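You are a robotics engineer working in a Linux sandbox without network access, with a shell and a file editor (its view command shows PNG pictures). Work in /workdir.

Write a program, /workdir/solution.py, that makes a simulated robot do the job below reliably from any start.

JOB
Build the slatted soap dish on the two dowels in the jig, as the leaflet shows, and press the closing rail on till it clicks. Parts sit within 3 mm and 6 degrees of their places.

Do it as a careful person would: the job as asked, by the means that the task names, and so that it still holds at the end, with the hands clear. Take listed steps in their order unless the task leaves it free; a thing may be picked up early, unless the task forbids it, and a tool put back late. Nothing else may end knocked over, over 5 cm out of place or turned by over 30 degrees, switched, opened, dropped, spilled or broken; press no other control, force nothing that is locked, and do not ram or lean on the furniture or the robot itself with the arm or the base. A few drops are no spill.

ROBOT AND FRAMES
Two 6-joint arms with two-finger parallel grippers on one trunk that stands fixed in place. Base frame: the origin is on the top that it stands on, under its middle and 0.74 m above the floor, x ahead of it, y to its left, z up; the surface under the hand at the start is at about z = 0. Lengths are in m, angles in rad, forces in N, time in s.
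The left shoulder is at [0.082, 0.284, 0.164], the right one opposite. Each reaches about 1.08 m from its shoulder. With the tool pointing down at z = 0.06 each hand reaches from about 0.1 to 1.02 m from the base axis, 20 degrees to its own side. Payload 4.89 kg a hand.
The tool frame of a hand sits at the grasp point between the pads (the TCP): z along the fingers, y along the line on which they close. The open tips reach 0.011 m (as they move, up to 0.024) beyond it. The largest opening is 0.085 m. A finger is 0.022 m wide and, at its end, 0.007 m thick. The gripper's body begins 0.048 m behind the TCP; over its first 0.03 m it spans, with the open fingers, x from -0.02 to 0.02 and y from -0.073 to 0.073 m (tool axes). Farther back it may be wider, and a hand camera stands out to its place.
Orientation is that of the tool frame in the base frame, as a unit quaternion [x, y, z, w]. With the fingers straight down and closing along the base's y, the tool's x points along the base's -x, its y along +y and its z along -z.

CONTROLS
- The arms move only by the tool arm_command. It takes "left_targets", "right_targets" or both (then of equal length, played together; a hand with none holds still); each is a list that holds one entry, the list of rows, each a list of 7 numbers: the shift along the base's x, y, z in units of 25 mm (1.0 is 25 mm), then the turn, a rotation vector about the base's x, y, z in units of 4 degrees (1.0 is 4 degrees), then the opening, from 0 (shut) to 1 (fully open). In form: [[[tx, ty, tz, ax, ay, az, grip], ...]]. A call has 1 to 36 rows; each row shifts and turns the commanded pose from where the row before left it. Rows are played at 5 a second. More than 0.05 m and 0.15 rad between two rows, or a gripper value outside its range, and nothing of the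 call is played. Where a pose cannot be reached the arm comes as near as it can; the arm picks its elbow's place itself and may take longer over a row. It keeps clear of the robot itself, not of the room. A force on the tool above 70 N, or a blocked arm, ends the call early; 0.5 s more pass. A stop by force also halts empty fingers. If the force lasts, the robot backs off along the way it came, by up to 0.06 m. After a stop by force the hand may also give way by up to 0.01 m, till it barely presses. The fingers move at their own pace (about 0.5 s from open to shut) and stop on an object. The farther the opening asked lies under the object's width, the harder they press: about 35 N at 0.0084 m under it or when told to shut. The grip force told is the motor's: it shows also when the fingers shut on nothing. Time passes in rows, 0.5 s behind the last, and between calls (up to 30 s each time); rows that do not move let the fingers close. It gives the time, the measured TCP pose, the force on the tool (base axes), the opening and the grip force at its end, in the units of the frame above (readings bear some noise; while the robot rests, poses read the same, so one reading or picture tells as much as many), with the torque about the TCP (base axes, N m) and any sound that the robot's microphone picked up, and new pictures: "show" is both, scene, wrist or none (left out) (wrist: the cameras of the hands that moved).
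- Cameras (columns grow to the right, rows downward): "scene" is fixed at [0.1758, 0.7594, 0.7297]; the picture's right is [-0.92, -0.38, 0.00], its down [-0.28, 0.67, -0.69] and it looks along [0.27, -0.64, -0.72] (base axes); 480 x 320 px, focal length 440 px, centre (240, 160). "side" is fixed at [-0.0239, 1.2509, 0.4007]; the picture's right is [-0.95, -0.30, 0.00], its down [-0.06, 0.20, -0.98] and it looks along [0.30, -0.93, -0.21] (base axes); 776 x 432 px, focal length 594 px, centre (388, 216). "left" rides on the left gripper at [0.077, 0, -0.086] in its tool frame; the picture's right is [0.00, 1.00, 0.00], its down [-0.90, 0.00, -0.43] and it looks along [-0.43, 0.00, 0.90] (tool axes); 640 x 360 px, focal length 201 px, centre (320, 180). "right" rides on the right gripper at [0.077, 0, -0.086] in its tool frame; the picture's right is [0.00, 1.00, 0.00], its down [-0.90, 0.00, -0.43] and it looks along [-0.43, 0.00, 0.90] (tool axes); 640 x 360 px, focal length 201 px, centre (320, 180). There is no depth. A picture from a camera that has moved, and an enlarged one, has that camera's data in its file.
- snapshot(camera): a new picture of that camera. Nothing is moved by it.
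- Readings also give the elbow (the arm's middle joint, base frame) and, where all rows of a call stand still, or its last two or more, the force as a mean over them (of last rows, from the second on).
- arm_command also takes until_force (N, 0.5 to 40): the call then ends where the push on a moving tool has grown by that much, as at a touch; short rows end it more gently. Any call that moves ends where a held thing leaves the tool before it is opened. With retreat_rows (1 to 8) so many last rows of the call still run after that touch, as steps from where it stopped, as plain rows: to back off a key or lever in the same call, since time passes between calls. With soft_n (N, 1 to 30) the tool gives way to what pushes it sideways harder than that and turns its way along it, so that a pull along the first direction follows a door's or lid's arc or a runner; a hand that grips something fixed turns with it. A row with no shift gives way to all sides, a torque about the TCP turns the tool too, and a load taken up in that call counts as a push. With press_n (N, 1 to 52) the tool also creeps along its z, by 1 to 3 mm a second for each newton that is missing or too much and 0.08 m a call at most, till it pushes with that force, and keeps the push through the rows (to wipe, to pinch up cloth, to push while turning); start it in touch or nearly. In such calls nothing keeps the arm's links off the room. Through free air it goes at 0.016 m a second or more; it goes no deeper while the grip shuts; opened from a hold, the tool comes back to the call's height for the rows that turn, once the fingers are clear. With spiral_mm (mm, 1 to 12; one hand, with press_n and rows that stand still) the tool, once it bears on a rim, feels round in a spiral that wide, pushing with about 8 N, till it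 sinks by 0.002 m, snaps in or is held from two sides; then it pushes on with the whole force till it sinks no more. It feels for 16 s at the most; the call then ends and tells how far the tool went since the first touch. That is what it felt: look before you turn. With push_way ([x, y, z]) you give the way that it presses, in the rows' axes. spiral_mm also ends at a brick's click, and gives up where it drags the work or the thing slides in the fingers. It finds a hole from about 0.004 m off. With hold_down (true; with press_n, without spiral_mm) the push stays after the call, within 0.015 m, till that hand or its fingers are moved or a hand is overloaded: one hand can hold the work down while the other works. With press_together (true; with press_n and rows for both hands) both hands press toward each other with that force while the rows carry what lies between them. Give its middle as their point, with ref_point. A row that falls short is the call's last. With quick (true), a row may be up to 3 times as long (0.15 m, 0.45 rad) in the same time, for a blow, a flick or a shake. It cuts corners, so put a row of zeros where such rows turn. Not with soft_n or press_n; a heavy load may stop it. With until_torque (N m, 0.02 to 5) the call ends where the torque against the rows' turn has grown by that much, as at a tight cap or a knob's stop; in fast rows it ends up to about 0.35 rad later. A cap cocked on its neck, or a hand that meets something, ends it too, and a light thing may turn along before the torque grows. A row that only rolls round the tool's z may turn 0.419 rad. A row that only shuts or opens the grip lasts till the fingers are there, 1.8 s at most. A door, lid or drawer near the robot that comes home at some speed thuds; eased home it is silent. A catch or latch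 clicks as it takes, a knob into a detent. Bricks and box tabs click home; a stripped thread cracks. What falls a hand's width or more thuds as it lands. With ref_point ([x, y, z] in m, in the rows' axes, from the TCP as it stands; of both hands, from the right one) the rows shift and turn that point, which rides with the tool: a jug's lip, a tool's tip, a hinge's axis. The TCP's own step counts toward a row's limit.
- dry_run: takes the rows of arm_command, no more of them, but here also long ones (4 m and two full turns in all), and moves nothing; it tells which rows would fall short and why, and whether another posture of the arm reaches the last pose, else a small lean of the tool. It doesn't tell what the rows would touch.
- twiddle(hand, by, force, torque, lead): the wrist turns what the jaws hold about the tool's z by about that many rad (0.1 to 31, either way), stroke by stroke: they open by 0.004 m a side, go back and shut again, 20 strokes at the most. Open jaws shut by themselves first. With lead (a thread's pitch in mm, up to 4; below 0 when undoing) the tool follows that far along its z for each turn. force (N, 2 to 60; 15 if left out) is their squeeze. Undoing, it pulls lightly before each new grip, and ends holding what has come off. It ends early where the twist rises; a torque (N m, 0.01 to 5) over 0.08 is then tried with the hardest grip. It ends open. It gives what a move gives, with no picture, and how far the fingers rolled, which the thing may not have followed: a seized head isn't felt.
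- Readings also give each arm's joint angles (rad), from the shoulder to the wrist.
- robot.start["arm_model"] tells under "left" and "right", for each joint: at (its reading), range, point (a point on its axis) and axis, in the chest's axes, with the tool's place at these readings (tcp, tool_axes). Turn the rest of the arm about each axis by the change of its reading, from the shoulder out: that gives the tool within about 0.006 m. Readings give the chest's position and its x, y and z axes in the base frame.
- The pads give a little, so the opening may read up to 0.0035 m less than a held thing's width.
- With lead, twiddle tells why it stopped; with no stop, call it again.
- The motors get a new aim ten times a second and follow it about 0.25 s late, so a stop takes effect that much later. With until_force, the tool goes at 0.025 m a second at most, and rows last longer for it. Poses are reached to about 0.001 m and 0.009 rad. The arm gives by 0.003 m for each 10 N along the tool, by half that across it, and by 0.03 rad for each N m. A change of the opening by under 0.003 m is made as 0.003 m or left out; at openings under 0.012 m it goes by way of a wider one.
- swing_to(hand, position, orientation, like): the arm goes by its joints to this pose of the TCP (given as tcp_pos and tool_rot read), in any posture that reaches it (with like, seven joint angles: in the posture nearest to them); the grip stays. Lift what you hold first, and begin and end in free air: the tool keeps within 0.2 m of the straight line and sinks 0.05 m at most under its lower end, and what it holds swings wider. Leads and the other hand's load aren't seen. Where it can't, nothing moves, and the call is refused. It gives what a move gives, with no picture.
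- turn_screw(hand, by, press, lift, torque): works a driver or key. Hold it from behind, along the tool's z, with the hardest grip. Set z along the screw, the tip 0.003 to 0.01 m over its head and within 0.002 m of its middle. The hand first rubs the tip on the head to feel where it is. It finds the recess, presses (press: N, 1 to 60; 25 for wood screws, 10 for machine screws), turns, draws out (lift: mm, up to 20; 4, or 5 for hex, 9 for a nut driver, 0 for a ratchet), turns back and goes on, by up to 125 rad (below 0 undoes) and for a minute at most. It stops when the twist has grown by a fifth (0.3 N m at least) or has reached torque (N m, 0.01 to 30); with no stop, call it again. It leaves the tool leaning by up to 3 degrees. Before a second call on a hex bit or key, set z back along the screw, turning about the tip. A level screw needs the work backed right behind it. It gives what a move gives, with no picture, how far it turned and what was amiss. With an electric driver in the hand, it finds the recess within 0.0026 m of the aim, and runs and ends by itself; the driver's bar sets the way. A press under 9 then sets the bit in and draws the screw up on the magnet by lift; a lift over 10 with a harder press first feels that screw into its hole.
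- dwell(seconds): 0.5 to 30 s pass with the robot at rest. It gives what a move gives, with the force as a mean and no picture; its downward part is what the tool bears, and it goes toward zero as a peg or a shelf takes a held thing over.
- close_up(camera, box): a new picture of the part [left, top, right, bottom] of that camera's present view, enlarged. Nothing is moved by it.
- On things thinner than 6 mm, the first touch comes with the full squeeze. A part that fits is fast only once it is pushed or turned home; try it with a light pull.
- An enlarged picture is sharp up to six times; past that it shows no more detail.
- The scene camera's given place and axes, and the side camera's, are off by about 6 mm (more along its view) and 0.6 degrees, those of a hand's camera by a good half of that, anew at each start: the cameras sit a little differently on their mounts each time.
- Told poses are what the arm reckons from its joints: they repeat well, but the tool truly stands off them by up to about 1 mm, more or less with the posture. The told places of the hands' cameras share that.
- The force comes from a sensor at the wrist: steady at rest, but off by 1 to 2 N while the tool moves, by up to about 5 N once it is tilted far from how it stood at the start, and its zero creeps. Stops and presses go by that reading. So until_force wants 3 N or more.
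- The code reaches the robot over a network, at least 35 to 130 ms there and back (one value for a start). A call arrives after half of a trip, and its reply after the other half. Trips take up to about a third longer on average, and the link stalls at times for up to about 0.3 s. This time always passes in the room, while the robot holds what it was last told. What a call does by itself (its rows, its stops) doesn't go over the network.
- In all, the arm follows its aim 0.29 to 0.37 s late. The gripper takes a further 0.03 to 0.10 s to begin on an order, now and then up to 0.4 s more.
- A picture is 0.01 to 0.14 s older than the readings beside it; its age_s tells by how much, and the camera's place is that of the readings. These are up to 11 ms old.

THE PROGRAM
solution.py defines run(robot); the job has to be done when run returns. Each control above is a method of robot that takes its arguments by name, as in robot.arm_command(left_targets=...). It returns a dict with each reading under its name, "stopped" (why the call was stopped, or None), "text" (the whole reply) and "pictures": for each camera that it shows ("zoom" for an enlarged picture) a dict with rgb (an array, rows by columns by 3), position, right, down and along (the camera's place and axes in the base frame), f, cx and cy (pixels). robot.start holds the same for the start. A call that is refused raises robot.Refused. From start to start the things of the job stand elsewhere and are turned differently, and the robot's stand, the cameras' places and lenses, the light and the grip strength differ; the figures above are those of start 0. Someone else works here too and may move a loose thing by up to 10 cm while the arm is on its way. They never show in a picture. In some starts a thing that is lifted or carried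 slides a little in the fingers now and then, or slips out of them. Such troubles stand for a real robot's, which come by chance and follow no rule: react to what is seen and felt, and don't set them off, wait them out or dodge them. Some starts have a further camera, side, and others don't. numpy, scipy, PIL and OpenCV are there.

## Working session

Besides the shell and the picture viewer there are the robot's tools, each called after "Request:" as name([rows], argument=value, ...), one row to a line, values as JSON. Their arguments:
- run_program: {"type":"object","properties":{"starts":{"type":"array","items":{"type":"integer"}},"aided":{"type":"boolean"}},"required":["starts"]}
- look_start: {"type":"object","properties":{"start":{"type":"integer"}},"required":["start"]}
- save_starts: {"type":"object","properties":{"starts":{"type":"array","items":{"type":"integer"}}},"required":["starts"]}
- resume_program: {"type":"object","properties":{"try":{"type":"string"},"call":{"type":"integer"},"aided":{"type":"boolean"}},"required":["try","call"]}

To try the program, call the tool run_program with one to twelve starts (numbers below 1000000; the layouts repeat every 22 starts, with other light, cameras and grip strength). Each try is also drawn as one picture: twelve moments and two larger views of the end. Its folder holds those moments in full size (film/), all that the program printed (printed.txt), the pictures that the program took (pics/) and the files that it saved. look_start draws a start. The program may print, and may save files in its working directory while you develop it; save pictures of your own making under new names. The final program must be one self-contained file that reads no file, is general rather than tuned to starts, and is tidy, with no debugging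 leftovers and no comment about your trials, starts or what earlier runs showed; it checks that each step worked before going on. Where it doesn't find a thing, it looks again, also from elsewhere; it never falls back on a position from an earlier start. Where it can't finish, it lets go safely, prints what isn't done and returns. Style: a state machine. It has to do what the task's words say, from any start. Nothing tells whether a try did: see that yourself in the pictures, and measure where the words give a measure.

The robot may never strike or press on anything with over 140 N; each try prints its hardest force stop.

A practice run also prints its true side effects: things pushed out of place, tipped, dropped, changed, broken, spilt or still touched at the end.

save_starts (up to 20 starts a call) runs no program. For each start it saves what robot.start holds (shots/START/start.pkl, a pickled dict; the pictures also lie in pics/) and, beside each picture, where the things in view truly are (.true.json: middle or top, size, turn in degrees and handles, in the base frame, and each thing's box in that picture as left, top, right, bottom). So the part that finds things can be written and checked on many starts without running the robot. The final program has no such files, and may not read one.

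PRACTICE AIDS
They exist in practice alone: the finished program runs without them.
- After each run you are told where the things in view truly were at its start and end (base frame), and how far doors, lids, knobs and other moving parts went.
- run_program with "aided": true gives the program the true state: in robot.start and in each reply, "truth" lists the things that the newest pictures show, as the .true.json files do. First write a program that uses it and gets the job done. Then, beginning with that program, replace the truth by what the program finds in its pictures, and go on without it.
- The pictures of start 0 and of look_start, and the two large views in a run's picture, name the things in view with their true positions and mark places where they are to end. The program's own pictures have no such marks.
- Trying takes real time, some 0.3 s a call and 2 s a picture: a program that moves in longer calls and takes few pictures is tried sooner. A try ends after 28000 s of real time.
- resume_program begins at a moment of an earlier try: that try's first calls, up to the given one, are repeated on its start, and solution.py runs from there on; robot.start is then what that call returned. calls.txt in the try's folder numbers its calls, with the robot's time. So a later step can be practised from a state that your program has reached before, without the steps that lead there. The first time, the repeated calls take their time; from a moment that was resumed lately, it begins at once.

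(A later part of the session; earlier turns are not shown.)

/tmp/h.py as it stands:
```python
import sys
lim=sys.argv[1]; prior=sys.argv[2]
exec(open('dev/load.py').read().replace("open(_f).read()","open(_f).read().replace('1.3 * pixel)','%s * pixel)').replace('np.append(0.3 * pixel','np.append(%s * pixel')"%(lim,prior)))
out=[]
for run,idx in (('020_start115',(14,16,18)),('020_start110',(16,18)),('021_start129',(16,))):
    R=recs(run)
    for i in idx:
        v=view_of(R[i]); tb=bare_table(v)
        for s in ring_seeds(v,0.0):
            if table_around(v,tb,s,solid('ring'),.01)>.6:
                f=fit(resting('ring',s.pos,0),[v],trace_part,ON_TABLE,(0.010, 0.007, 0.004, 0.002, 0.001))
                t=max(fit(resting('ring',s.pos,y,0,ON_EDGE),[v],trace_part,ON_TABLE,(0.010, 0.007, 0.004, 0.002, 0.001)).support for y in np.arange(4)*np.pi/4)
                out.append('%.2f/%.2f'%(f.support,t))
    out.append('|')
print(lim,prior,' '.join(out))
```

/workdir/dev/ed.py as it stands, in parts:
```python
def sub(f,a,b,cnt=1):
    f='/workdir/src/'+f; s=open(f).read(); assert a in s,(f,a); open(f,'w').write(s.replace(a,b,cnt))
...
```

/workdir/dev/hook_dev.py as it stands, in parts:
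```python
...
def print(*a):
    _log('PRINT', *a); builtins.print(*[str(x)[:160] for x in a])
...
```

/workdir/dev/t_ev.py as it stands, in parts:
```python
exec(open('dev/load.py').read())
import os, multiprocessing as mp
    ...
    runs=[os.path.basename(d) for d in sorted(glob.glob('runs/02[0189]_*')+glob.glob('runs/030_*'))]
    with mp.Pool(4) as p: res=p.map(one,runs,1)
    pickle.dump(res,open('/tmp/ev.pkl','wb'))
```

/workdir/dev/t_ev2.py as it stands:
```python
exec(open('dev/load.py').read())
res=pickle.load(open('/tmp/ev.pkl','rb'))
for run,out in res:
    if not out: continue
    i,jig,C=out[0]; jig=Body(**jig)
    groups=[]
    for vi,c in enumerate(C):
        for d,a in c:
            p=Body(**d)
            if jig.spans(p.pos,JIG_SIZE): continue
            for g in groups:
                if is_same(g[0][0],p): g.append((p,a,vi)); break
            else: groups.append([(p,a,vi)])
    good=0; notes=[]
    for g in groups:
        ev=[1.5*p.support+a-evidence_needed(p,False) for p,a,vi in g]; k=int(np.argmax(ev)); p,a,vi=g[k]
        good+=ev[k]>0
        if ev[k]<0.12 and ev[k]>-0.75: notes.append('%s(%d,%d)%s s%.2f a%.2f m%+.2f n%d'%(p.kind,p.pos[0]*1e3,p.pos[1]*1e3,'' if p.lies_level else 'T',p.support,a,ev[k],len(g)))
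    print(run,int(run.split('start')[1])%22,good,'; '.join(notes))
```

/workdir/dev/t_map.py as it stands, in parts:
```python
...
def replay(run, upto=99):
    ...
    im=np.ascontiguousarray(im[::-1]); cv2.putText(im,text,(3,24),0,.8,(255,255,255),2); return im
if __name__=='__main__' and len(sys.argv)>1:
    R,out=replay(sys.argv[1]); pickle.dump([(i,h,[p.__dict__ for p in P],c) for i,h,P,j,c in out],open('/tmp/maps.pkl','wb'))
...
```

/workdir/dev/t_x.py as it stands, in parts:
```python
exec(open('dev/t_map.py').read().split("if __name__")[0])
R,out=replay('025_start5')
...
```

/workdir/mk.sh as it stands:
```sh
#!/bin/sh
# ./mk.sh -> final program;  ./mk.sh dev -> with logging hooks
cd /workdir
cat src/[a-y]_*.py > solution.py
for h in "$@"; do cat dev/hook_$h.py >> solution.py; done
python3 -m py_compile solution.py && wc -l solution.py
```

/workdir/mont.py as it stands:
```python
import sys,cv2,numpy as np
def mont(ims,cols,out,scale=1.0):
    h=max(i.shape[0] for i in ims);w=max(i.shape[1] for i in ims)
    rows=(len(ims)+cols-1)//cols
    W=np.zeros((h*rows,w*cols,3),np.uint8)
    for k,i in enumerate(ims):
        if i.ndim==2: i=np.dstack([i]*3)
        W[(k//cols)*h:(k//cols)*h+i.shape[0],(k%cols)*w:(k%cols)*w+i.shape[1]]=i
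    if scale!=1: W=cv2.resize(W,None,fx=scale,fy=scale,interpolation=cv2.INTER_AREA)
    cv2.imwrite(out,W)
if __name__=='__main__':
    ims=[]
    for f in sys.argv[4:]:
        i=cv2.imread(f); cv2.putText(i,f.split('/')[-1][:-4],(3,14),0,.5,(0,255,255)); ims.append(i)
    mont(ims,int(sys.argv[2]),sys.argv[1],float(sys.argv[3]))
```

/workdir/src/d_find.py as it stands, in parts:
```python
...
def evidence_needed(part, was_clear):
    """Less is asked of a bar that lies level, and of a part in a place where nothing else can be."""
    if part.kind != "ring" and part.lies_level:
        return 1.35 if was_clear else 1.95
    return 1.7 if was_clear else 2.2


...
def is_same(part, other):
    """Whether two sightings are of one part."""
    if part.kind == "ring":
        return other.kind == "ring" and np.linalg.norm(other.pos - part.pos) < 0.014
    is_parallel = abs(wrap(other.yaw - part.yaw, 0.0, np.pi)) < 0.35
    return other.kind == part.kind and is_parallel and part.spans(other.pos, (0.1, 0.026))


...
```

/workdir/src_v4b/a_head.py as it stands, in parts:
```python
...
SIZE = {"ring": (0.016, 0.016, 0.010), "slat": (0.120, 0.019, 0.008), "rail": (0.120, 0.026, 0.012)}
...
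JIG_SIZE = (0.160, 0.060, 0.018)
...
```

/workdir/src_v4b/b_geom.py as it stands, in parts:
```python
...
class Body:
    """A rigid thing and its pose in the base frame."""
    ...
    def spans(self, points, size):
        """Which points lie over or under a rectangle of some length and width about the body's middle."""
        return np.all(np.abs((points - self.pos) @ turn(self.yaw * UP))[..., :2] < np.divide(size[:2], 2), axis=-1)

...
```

```bash
cd /workdir; cat > dev/t_ev3.py <<'EOF'
exec(open('dev/load.py').read())
res=pickle.load(open(sys.argv[1],'rb'))
rows={'ringU':[], 'barL':[], 'other':[]}
for run,out in res:
  for i,jig,C in out or []:
    jig=Body(**jig); groups=[]
    for vi,c in enumerate(C):
        for d,a in c:
            p=Body(**d)
            if jig.spans(p.pos,JIG_SIZE): continue
            for g in groups:
                if is_same(g[0][0],p): g.append((p,a,vi)); break
            else: groups.append([(p,a,vi)])
    for g in groups:
        ev=[1.5*p.support+a for p,a,vi in g]; k=int(np.argmax(ev)); p,a,vi=g[k]
        key='other' if not p.lies_level else 'ringU' if p.kind=='ring' else 'barL'
        rows[key].append((ev[k],run,i,p.kind,int(p.pos[0]*1e3),int(p.pos[1]*1e3),p.support,a,len(g)))
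for key,lo,hi in (('ringU',1.55,2.27),('barL',1.75,2.25),('other',1.85,2.5)):
    print(key,len(rows[key]))
    for r in sorted(rows[key]):
        if lo<r[0]<hi: print('  %.2f %s %d %s (%d,%d) s%.2f a%.2f n%d'%r)
EOF
python3 dev/t_ev3.py /tmp/ev.pkl
sed -i 's/^            break$/            if len(sys.argv)<2: break/; s#open(./tmp/ev.pkl.,#open("/tmp/ev.pkl" if len(sys.argv)<2 else "/tmp/ev_all.pkl",#; s/mp.Pool(4)/mp.Pool(2)/' dev/t_ev.py
time OMP_NUM_THREADS=1 python3 dev/t_ev.py all
```

```text
ringU 386
  1.65 021_start130 14 ring (20,117) s0.62 a0.71 n1
  1.67 028_start140 14 ring (423,-438) s0.76 a0.53 n1
  2.01 030_start158 14 ring (41,56) s1.00 a0.51 n2
  2.17 021_start129 14 ring (382,178) s1.00 a0.67 n4
  2.17 030_start151 14 ring (378,176) s1.00 a0.67 n4
  2.24 021_start136 14 ring (43,58) s1.00 a0.74 n2
  2.25 020_start115 14 ring (50,-136) s0.83 a1.00 n1
  2.25 020_start115 14 ring (442,-179) s0.96 a0.81 n1
  2.25 030_start150 14 ring (379,147) s1.00 a0.75 n4
barL 190
  1.86 029_start141 14 rail (549,394) s0.85 a0.59 n1
  2.13 030_start158 14 slat (261,411) s0.93 a0.73 n2
  2.13 030_start153 14 slat (406,399) s1.00 a0.63 n1
  2.14 021_start131 14 slat (403,397) s1.00 a0.64 n1
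  2.18 021_start136 14 slat (263,411) s0.93 a0.79 n2
  2.19 030_start151 14 slat (284,391) s0.99 a0.71 n1
  2.20 021_start129 14 slat (288,394) s1.00 a0.70 n1
  2.22 028_start135 14 slat (210,444) s0.93 a0.83 n2
other 359
  1.87 030_start152 14 rail (544,393) s0.86 a0.57 n1
  1.88 029_start144 14 rail (544,442) s0.88 a0.57 n1
  1.99 028_start140 14 ring (419,-397) s0.84 a0.73 n2
real	3m32.778s
user	6m42.812s
sys	0m7.660s
```

```bash
cd /workdir; python3 dev/t_ev3.py /tmp/ev_all.pkl
```

```text
ringU 619
  1.58 030_start158 101 ring (279,-429) s0.71 a0.52 n2
  1.65 021_start130 14 ring (20,117) s0.62 a0.71 n1
  1.65 021_start127 114 ring (384,-384) s0.75 a0.53 n3
  1.67 020_start115 87 ring (278,-435) s0.80 a0.47 n1
  1.67 028_start140 14 ring (423,-438) s0.76 a0.53 n1
  1.73 030_start153 78 ring (389,30) s0.79 a0.54 n2
  1.77 021_start127 106 ring (416,-494) s0.58 a0.90 n1
  1.95 021_start127 106 ring (419,-527) s0.71 a0.89 n1
  1.98 021_start127 114 ring (419,-539) s0.79 a0.79 n1
  2.00 030_start158 93 ring (42,55) s1.00 a0.50 n1
  2.01 030_start158 14 ring (41,56) s1.00 a0.51 n2
  2.04 030_start158 77 ring (41,56) s1.00 a0.54 n2
  2.06 030_start158 85 ring (41,57) s1.00 a0.56 n2
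  2.07 030_start158 101 ring (40,59) s1.00 a0.57 n1
  2.17 021_start129 14 ring (382,178) s1.00 a0.67 n4
  2.17 030_start150 24 ring (376,146) s1.00 a0.67 n4
  2.17 030_start151 14 ring (378,176) s1.00 a0.67 n4
  2.24 021_start136 14 ring (43,58) s1.00 a0.74 n2
  2.25 020_start115 14 ring (50,-136) s0.83 a1.00 n1
  2.25 020_start115 14 ring (442,-179) s0.96 a0.81 n1
  2.25 020_start115 79 ring (442,-179) s0.96 a0.81 n1
  2.25 030_start150 14 ring (379,147) s1.00 a0.75 n4
barL 303
  1.76 021_start127 114 rail (598,440) s0.80 a0.56 n1
  1.86 029_start141 14 rail (549,394) s0.85 a0.59 n1
  2.06 030_start150 55 slat (330,256) s0.85 a0.78 n2
  2.07 030_start150 142 rail (377,122) s1.00 a0.57 n4
  2.11 030_start150 101 slat (273,122) s1.00 a0.61 n4
  2.13 030_start158 14 slat (261,411) s0.93 a0.73 n2
  2.13 030_start153 14 slat (406,399) s1.00 a0.63 n1
  2.14 030_start150 113 slat (277,121) s0.97 a0.68 n2
  2.14 021_start131 14 slat (403,397) s1.00 a0.64 n1
  2.15 021_start131 25 slat (404,397) s1.00 a0.65 n1
  2.16 030_start153 21 slat (406,399) s0.99 a0.68 n1
  2.18 021_start136 14 slat (263,411) s0.93 a0.79 n2
  2.19 030_start151 14 slat (284,391) s0.99 a0.71 n1
  2.20 021_start129 14 slat (288,394) s1.00 a0.70 n1
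  2.22 028_start135 14 slat (210,444) s0.93 a0.83 n2
other 696
  1.87 030_start152 14 rail (544,393) s0.86 a0.57 n1
  1.88 021_start127 43 rail (592,441) s0.88 a0.57 n1
  1.88 029_start144 14 rail (544,442) s0.88 a0.57 n1
  1.88 021_start127 98 rail (592,440) s0.85 a0.61 n1
  1.98 021_start127 114 ring (418,-495) s0.83 a0.73 n1
  1.99 028_start140 14 ring (419,-397) s0.84 a0.73 n2
  2.00 028_start140 27 ring (418,-396) s0.83 a0.75 n2
  2.11 029_start147 23 ring (363,-543) s0.90 a0.77 n1
```

```bash
cd /workdir; rm -rf src_v4c; cp -r src src_v4c; python3 - <<'EOF'
exec(open('/workdir/dev/ed.py').read())
sub('d_find.py','''    """Less is asked of a bar that lies level, and of a part in a place where nothing else can be."""
    if part.kind != "ring" and part.lies_level:
        return 1.35 if was_clear else 1.95
    return 1.7 if was_clear else 2.2
''','''    """Less is asked of a level bar, of a flawless upright ring, and in a place where nothing else can be."""
    if part.kind != "ring" and part.lies_level:
        return 1.35 if was_clear else 2.0
    return 1.7 if was_clear or (part.lies_level and part.support > 0.95) else 2.2
''')
EOF
cat > dev/t_cnt.py <<'EOF'
exec(open('dev/t_map.py').read().split("if __name__")[0])
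for run in sys.argv[1:]:
    R,out=replay(run,1); i,h,P,j,c=out[0]
    print(run,{k:sum(p.kind==k for p in P) for k in SIZE})
EOF
python3 dev/t_cnt.py 030_start158 030_start151 021_start129 021_start136 028_start140 029_start147; python3 dev/t_ev2.py | awk '{print $3}' | sort | uniq -c; ./mk.sh dev
```

```text
030_start158 {'ring': 10, 'slat': 4, 'rail': 1}
030_start151 {'ring': 10, 'slat': 4, 'rail': 1}
021_start129 {'ring': 10, 'slat': 4, 'rail': 1}
021_start136 {'ring': 10, 'slat': 4, 'rail': 1}
028_start140 {'ring': 10, 'slat': 4, 'rail': 1}
029_start147 {'ring': 10, 'slat': 4, 'rail': 1}
     36 15
1541 solution.py
```

Request:
run_program(starts=[158,180])

```text
start 158: the program ran to its end; ended at 656 s after 509 calls; force stops 0; side effects: none; picture: runs/031_start158/film.png
truly, at the start (base frame, m): spacer ring middle [0.133, 0.035, 0.005], turned 20.0 degrees; dish slat middle [0.248, -0.11, 0.004], turned 176.0 degrees; spacer ring middle [0.196, -0.169, 0.005], turned -28.0 degrees; dish slat middle [0.108, 0.18, 0.004], turned 31.0 degrees; dish slat middle [0.236, 0.248, 0.004], turned -92.0 degrees; spacer ring middle [0.269, -0.062, 0.005], turned -121.0 degrees; spacer ring middle [0.174, -0.014, 0.005], turned -179.0 degrees; dish slat middle [0.264, 0.411, 0.004], turned 85.0 degrees; spacer ring middle [0.321, -0.207, 0.005], turned 51.0 degrees; spacer ring middle [0.118, -0.102, 0.005], turned 83.0 degrees; closing rail middle [0.377, 0.173, 0.006], turned 108.0 degrees; leaflet middle [0.522, 0.07, 0.133], turned -90.0 degrees; leaflet middle [0.522, -0.55, 0.133], turned -90.0 degrees; display soap middle [0.538, 0.395, 0.037], turned -81.0 degrees; finished soap dish middle [0.538, 0.395, 0.013], turned -84.0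 degrees; dowelled rail middle [0.228, 0.07, 0.059], turned -90.0 degrees
truly, at the end (base frame, m): spacer ring middle [0.228, 0.029, 0.096], turned 97.0 degrees; dish slat middle [0.228, 0.069, 0.034], turned 90.0 degrees; spacer ring middle [0.229, 0.109, 0.061], turned 37.0 degrees; dish slat middle [0.228, 0.069, 0.052], turned -90.0 degrees; spacer ring middle [0.228, 0.109, 0.078], turned 25.0 degrees; dish slat middle [0.228, 0.069, 0.069], turned -90.0 degrees; dish slat middle [0.228, 0.069, 0.087], turned -90.0 degrees; spacer ring middle [0.228, 0.11, 0.096], turned 142.0 degrees; closing rail middle [0.228, 0.07, 0.109], turned 90.0 degrees; dowelled rail middle [0.228, 0.07, 0.059], turned -90.0 degrees; leaflet middle [0.522, 0.07, 0.133], turned -90.0 degrees; leaflet middle [0.522, -0.55, 0.133], turned -90.0 degrees; letter holder middle [0.238, -0.755, 0.008], turned -90.0 degrees; stamp cover middle [0.313, -0.55, 0.015], turned -87.0 degrees; letter l block middle [0.21, -0.276, 0.02], turned -90.0 degrees; letter a block middle [0.266, -0.276, 0.02], turned -90.0 degrees
pick_up, part 2: the fingers did not close on the ring
the soap dish is built

start 180: the program ran to its end; ended at 634 s after 434 calls; force stops 0; side effects: none; picture: runs/031_start180/film.png
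truly, at the start (base frame, m): spacer ring middle [0.133, 0.035, 0.005], turned 20.0 degrees; dish slat middle [0.248, -0.11, 0.004], turned 176.0 degrees; spacer ring middle [0.196, -0.169, 0.005], turned -28.0 degrees; spacer ring middle [0.319, 0.122, 0.005], turned -83.0 degrees; dish slat middle [0.108, 0.18, 0.004], turned 31.0 degrees; spacer ring middle [0.302, 0.04, 0.005], turned -136.0 degrees; spacer ring middle [0.091, 0.054, 0.005], turned -92.0 degrees; dish slat middle [0.236, 0.249, 0.004], turned -92.0 degrees; spacer ring middle [0.269, -0.062, 0.005], turned -121.0 degrees; spacer ring middle [0.174, -0.014, 0.005], turned -179.0 degrees; dish slat middle [0.264, 0.412, 0.004], turned 85.0 degrees; spacer ring middle [0.321, -0.207, 0.005], turned 51.0 degrees; spacer ring middle [0.118, -0.102, 0.005], turned 83.0 degrees; closing rail middle [0.377, 0.173, 0.006], turned 108.0 degrees; leaflet middle [0.522, 0.07, 0.133], turned -90.0 degrees; leaflet middle [0.522, -0.55, 0.133], turned -90.0 degrees
truly, at the end (base frame, m): spacer ring middle [0.229, 0.11, 0.078], turned 110.0 degrees; spacer ring middle [0.228, 0.03, 0.025], turned 24.0 degrees; dish slat middle [0.228, 0.07, 0.034], turned 90.0 degrees; spacer ring middle [0.229, 0.03, 0.078], turned -20.0 degrees; spacer ring middle [0.229, 0.11, 0.043], turned 36.0 degrees; dish slat middle [0.229, 0.07, 0.052], turned -90.0 degrees; spacer ring middle [0.228, 0.11, 0.096], turned 20.0 degrees; spacer ring middle [0.228, 0.03, 0.043], turned -92.0 degrees; dish slat middle [0.229, 0.07, 0.069], turned -90.0 degrees; spacer ring middle [0.229, 0.11, 0.061], turned -2.0 degrees; spacer ring middle [0.229, 0.11, 0.025], turned 160.0 degrees; dish slat middle [0.228, 0.07, 0.087],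 turned -90.0 degrees; spacer ring middle [0.229, 0.03, 0.096], turned 35.0 degrees; spacer ring middle [0.229, 0.03, 0.061], turned 82.0 degrees; closing rail middle [0.228, 0.07, 0.109], turned 90.0 degrees; dowelled rail middle [0.228, 0.07, 0.059], turned -90.0 degrees
pick_up, part 12: the fingers did not close on the slat
the soap dish is built
```

```bash
cd /workdir; grep -n "PRINT" runs/031_start158/log.txt runs/031_start180/log.txt; grep -B22 -A8 "PRINT pick_up" runs/031_start158/log.txt | grep -v dry | cut -c1-170; echo; grep -B22 -A8 "PRINT pick_up" runs/031_start180/log.txt | grep -v dry| cut -c1-170
```

```text
runs/031_start158/log.txt:124:PRINT pick_up, part 2: the fingers did not close on the ring
runs/031_start158/log.txt:763:PRINT the soap dish is built
runs/031_start180/log.txt:493:PRINT pick_up, part 12: the fingers did not close on the slat
runs/031_start180/log.txt:678:PRINT the soap dish is built
== thread step 0 att 1
  #51 t80.5 l n=1  [227.  111.  150.7] F [0.6, 0.2, -0.1] w 0.0156  
  #52 t81.7 l n=2  [227.  109.6 141.4] F [0.5, -0.1, 0.5] w 0.0156  
    settle err [-0.08  0.54  0.28] [ 0.11  0.23 -0.11]
  #53 t86.4 l n=20 {'until_force': 3.5} [227.3 109.8 131.6] F [0.5, -0.6, 0.5] w 0.0152  
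  #54 t89.8 l n=13 {'until_force': 8} [226.8 109.5  66.6] F [0.1, -0.2, -0.2] w 0.0148  
  #55 t91.1 l n=2  [226.8 109.5  66.6] F [0.1, -0.4, -0.2] w 0.0288  
  #56 t92.4 l n=3  [226.9 109.3 150.5] F [0.2, -0.1, -0.9] w 0.0288  
== inspect step 0 att 1
  #57 pic 25
    TINT 0.137
== choose step 1 att 0
    Grasp ring [130.87  33.54   5.  ] yaw -2.4 tilt 0.0 sup 1.00 yaw 0 pitch 0.00 off 0.000
== approach step 1 att 1
  #59 t100.2 l n=6  [129.8  33.1 149.7] F [0.3, 0.3, 0.1] w 0.0288  
  #60 pic 26
    Grasp ring [131.63  35.84   5.  ] yaw -2.0 tilt 0.0 sup 1.00 yaw 0 pitch 0.00 off 0.000
== pick_up step 1 att 1
  #61 t101.7 l n=3  [131.4  35.5  46.5] F [0.4, 0.1, 0.7] w 0.0288  
  #62 t103.5 l n=5 {'until_force': 6} [131.3  35.3  25.7] F [-0.1, 0.0, 0.7] w 0.0288  
  #63 t104.8 l n=2  [131.3  35.3  25.7] F [-0.2, -0.1, 1.1] w 0.0  
  #64 t106.1 l n=2  [131.3  35.3  25.7] F [-0.4, -0.1, 0.8] w 0.0288  
PRINT pick_up, part 2: the fingers did not close on the ring
== recover step 1 att 2
  #65 t107.3 l n=2  [131.3  35.3  25.7] F [-0.1, -0.1, 0.8] w 0.0288  
  #66 t108.4 l n=2  [131.3  35.3  25.7] F [-0.2, 0.0, 0.9] w 0.0288  
  #67 t110.0 l n=4  [130.8  36.1 150.2] F [0.5, -0.4, -0.1] w 0.0288  
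== survey step 1 att 2
  #68 t112.7 l n=10  [336.  118.4 310.5] F [1.5, -0.9, 1.5] w 0.0288  
  #69 pic 27
  #70 pic 28

== pick_up step 11 att 1
  #293 t441.2 l n=2  [269.  463.5  46.9] F [0.4, -1.3, -0.4] w 0.032  
  #294 t442.7 l n=4 {'until_force': 6} [267.9 463.4  28.3] F [0.6, -1.8, -0.5] w 0.032  
  #295 t444.1 l n=2  [267.9 463.4  28.2] F [0.9, -1.8, -0.5] w 0.0188  
  #296 t445.8 l n=5  [344.9 510.2 159.6] F [1.1, -1.9, -1.0] w 0.0188  
== set_down step 11 att 1
  #298 t448.6 l n=6  [373.4 382.4 161.2] F [0.9, 0.0, -1.2] w 0.0188  
  #299 t449.9 l n=3  [372.9 381.4  52.6] F [1.2, -0.8, -0.8] w 0.0188  
  #300 t452.5 l n=9 {'until_force': 4} [374.  382.6  28.4] F [0.2, -1.1, -0.4] w 0.0188  
  #301 t453.8 l n=2  [374.  382.6  28.3] F [0.5, -0.6, 0.3] w 0.032  
  #302 t455.4 l n=4  [374.  381.8 160.3] F [0.2, -1.3, -1.4] w 0.032  
== choose step 11 att 1
    Grasp slat [370.4  330.76   4.  ] yaw 85.0 tilt 0.0 sup 1.00 yaw 85 pitch 0.00 off 0.000
== approach step 11 att 2
  #304 t457.2 l n=4  [369.4 330.7 150.2] F [0.2, 0.1, -0.2] w 0.032  
  #305 pic 68
    Grasp slat [370.99 331.26   4.  ] yaw 85.5 tilt 0.0 sup 0.93 yaw 86 pitch 0.00 off 0.000
== pick_up step 11 att 2
  #306 t458.7 l n=3  [369.8 331.7  43.5] F [1.6, 0.2, 0.1] w 0.032  
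  #307 t460.2 l n=4 {'until_force': 6} [370.6 331.6  26.2] F [0.0, 0.1, 1.1] w 0.032  
  #308 t461.8 l n=2  [370.6 331.6  26.2] F [0.1, -0.5, 1.0] w 0.0  
  #309 t463.1 l n=2  [370.5 331.6  26.1] F [0.3, -0.4, 1.1] w 0.032  
PRINT pick_up, part 12: the fingers did not close on the slat
== recover step 11 att 3
  #310 t464.3 l n=2  [370.5 331.6  26.1] F [-0.2, -0.3, 1.0] w 0.032  
  #311 t465.4 l n=2  [370.5 331.6  26.1] F [0.3, -0.4, 1.0] w 0.032  
  #312 t467.0 l n=4  [369.7 330.8 150.1] F [0.6, -0.3, -0.1] w 0.032  
== survey step 11 att 3
  #313 t471.3 l n=18  [333.9 120.4 309.4] F [2.3, -0.7, -0.6] w 0.032  
  #314 pic 69
  #315 pic 70
```

View /workdir/runs/031_start158/film.png

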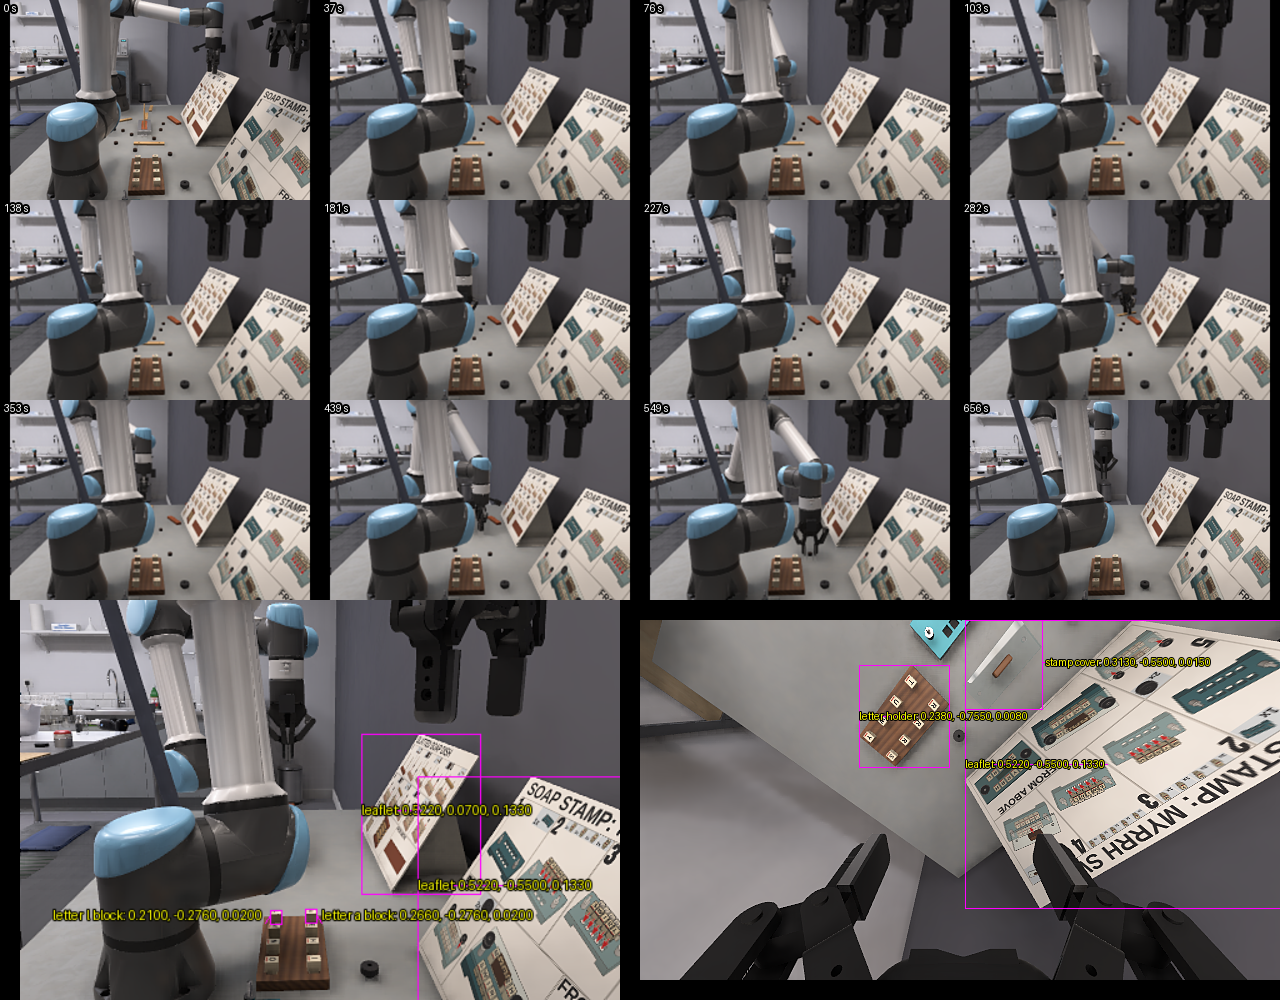

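```bash
cd /workdir; grep -A45 "PRINT pick_up" runs/031_start158/log.txt | grep -E "^    ring" | cut -c1-70 | head -10; echo; grep -A45 "PRINT pick_up" runs/031_start180/log.txt | grep -E "^    slat" | cut -c1-70; rm -rf src_v4d; cp -r src src_v4d; ./mk.sh; grep -nE "open\(|pickle|_log|truth|start [0-9]|import" solution.py; awk 'length>120' solution.py | wc -l; tail -5 solution.py; grep -n "#" solution.py
```

```text
    ring [ 195.5  -171.58    5.  ] yaw 0.3 tilt 0.0 sup 1.00
    ring [ 116.9  -104.36    5.  ] yaw -1.0 tilt 0.0 sup 1.00
    ring [268.12 -63.74   5.  ] yaw -3.9 tilt 0.0 sup 1.00
    ring [89.06 52.24  5.  ] yaw 9.6 tilt 0.0 sup 1.00
    ring [40.99 56.04  5.  ] yaw 1.3 tilt 0.0 sup 1.00
    ring [109.84 120.87   5.  ] yaw 5.5 tilt 0.0 sup 1.00
    ring [ 320.76 -208.79    5.  ] yaw 11.2 tilt 0.0 sup 1.00
    ring [301.21  39.28   5.  ] yaw 0.6 tilt 0.0 sup 1.00
    ring [318.41 121.48   5.  ] yaw -0.3 tilt 0.0 sup 1.00

    slat [305.92 380.75   4.  ] yaw 85.3 tilt 0.0 sup 0.93
1470 solution.py
2:from dataclasses import dataclass, replace
3:from enum import Enum, auto
4:from functools import lru_cache
6:import cv2
7:import numpy as np
8:from scipy.ndimage import gaussian_filter1d, map_coordinates
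9:from scipy.spatial.transform import Rotation
0
        return State.DONE


def run(robot):
    Builder(robot).run()
11:# The kit (m). The long axis of a bar is its x, its holes run along its z.
24:# The robot; the hand in its tool frame.
39:# ---------------------------------------------------------------- geometry
177:# ---------------------------------------------------------------- outlines in pictures
365:# ---------------------------------------------------------------- finding things on the table
593:# ---------------------------------------------------------------- the arm
769:# ---------------------------------------------------------------- room for the hand
973:# ---------------------------------------------------------------- the job
1000:# Views of the jig (degrees): the hand's yaw and pitch, and the slant of the line of sight.
1003:# Where a part is tried on the dowels, about the place where it is thought to fit.
1041:    # What is to be built.
1075:    # What lies on the table.
1091:    # The hand.
1144:    # The states.
```

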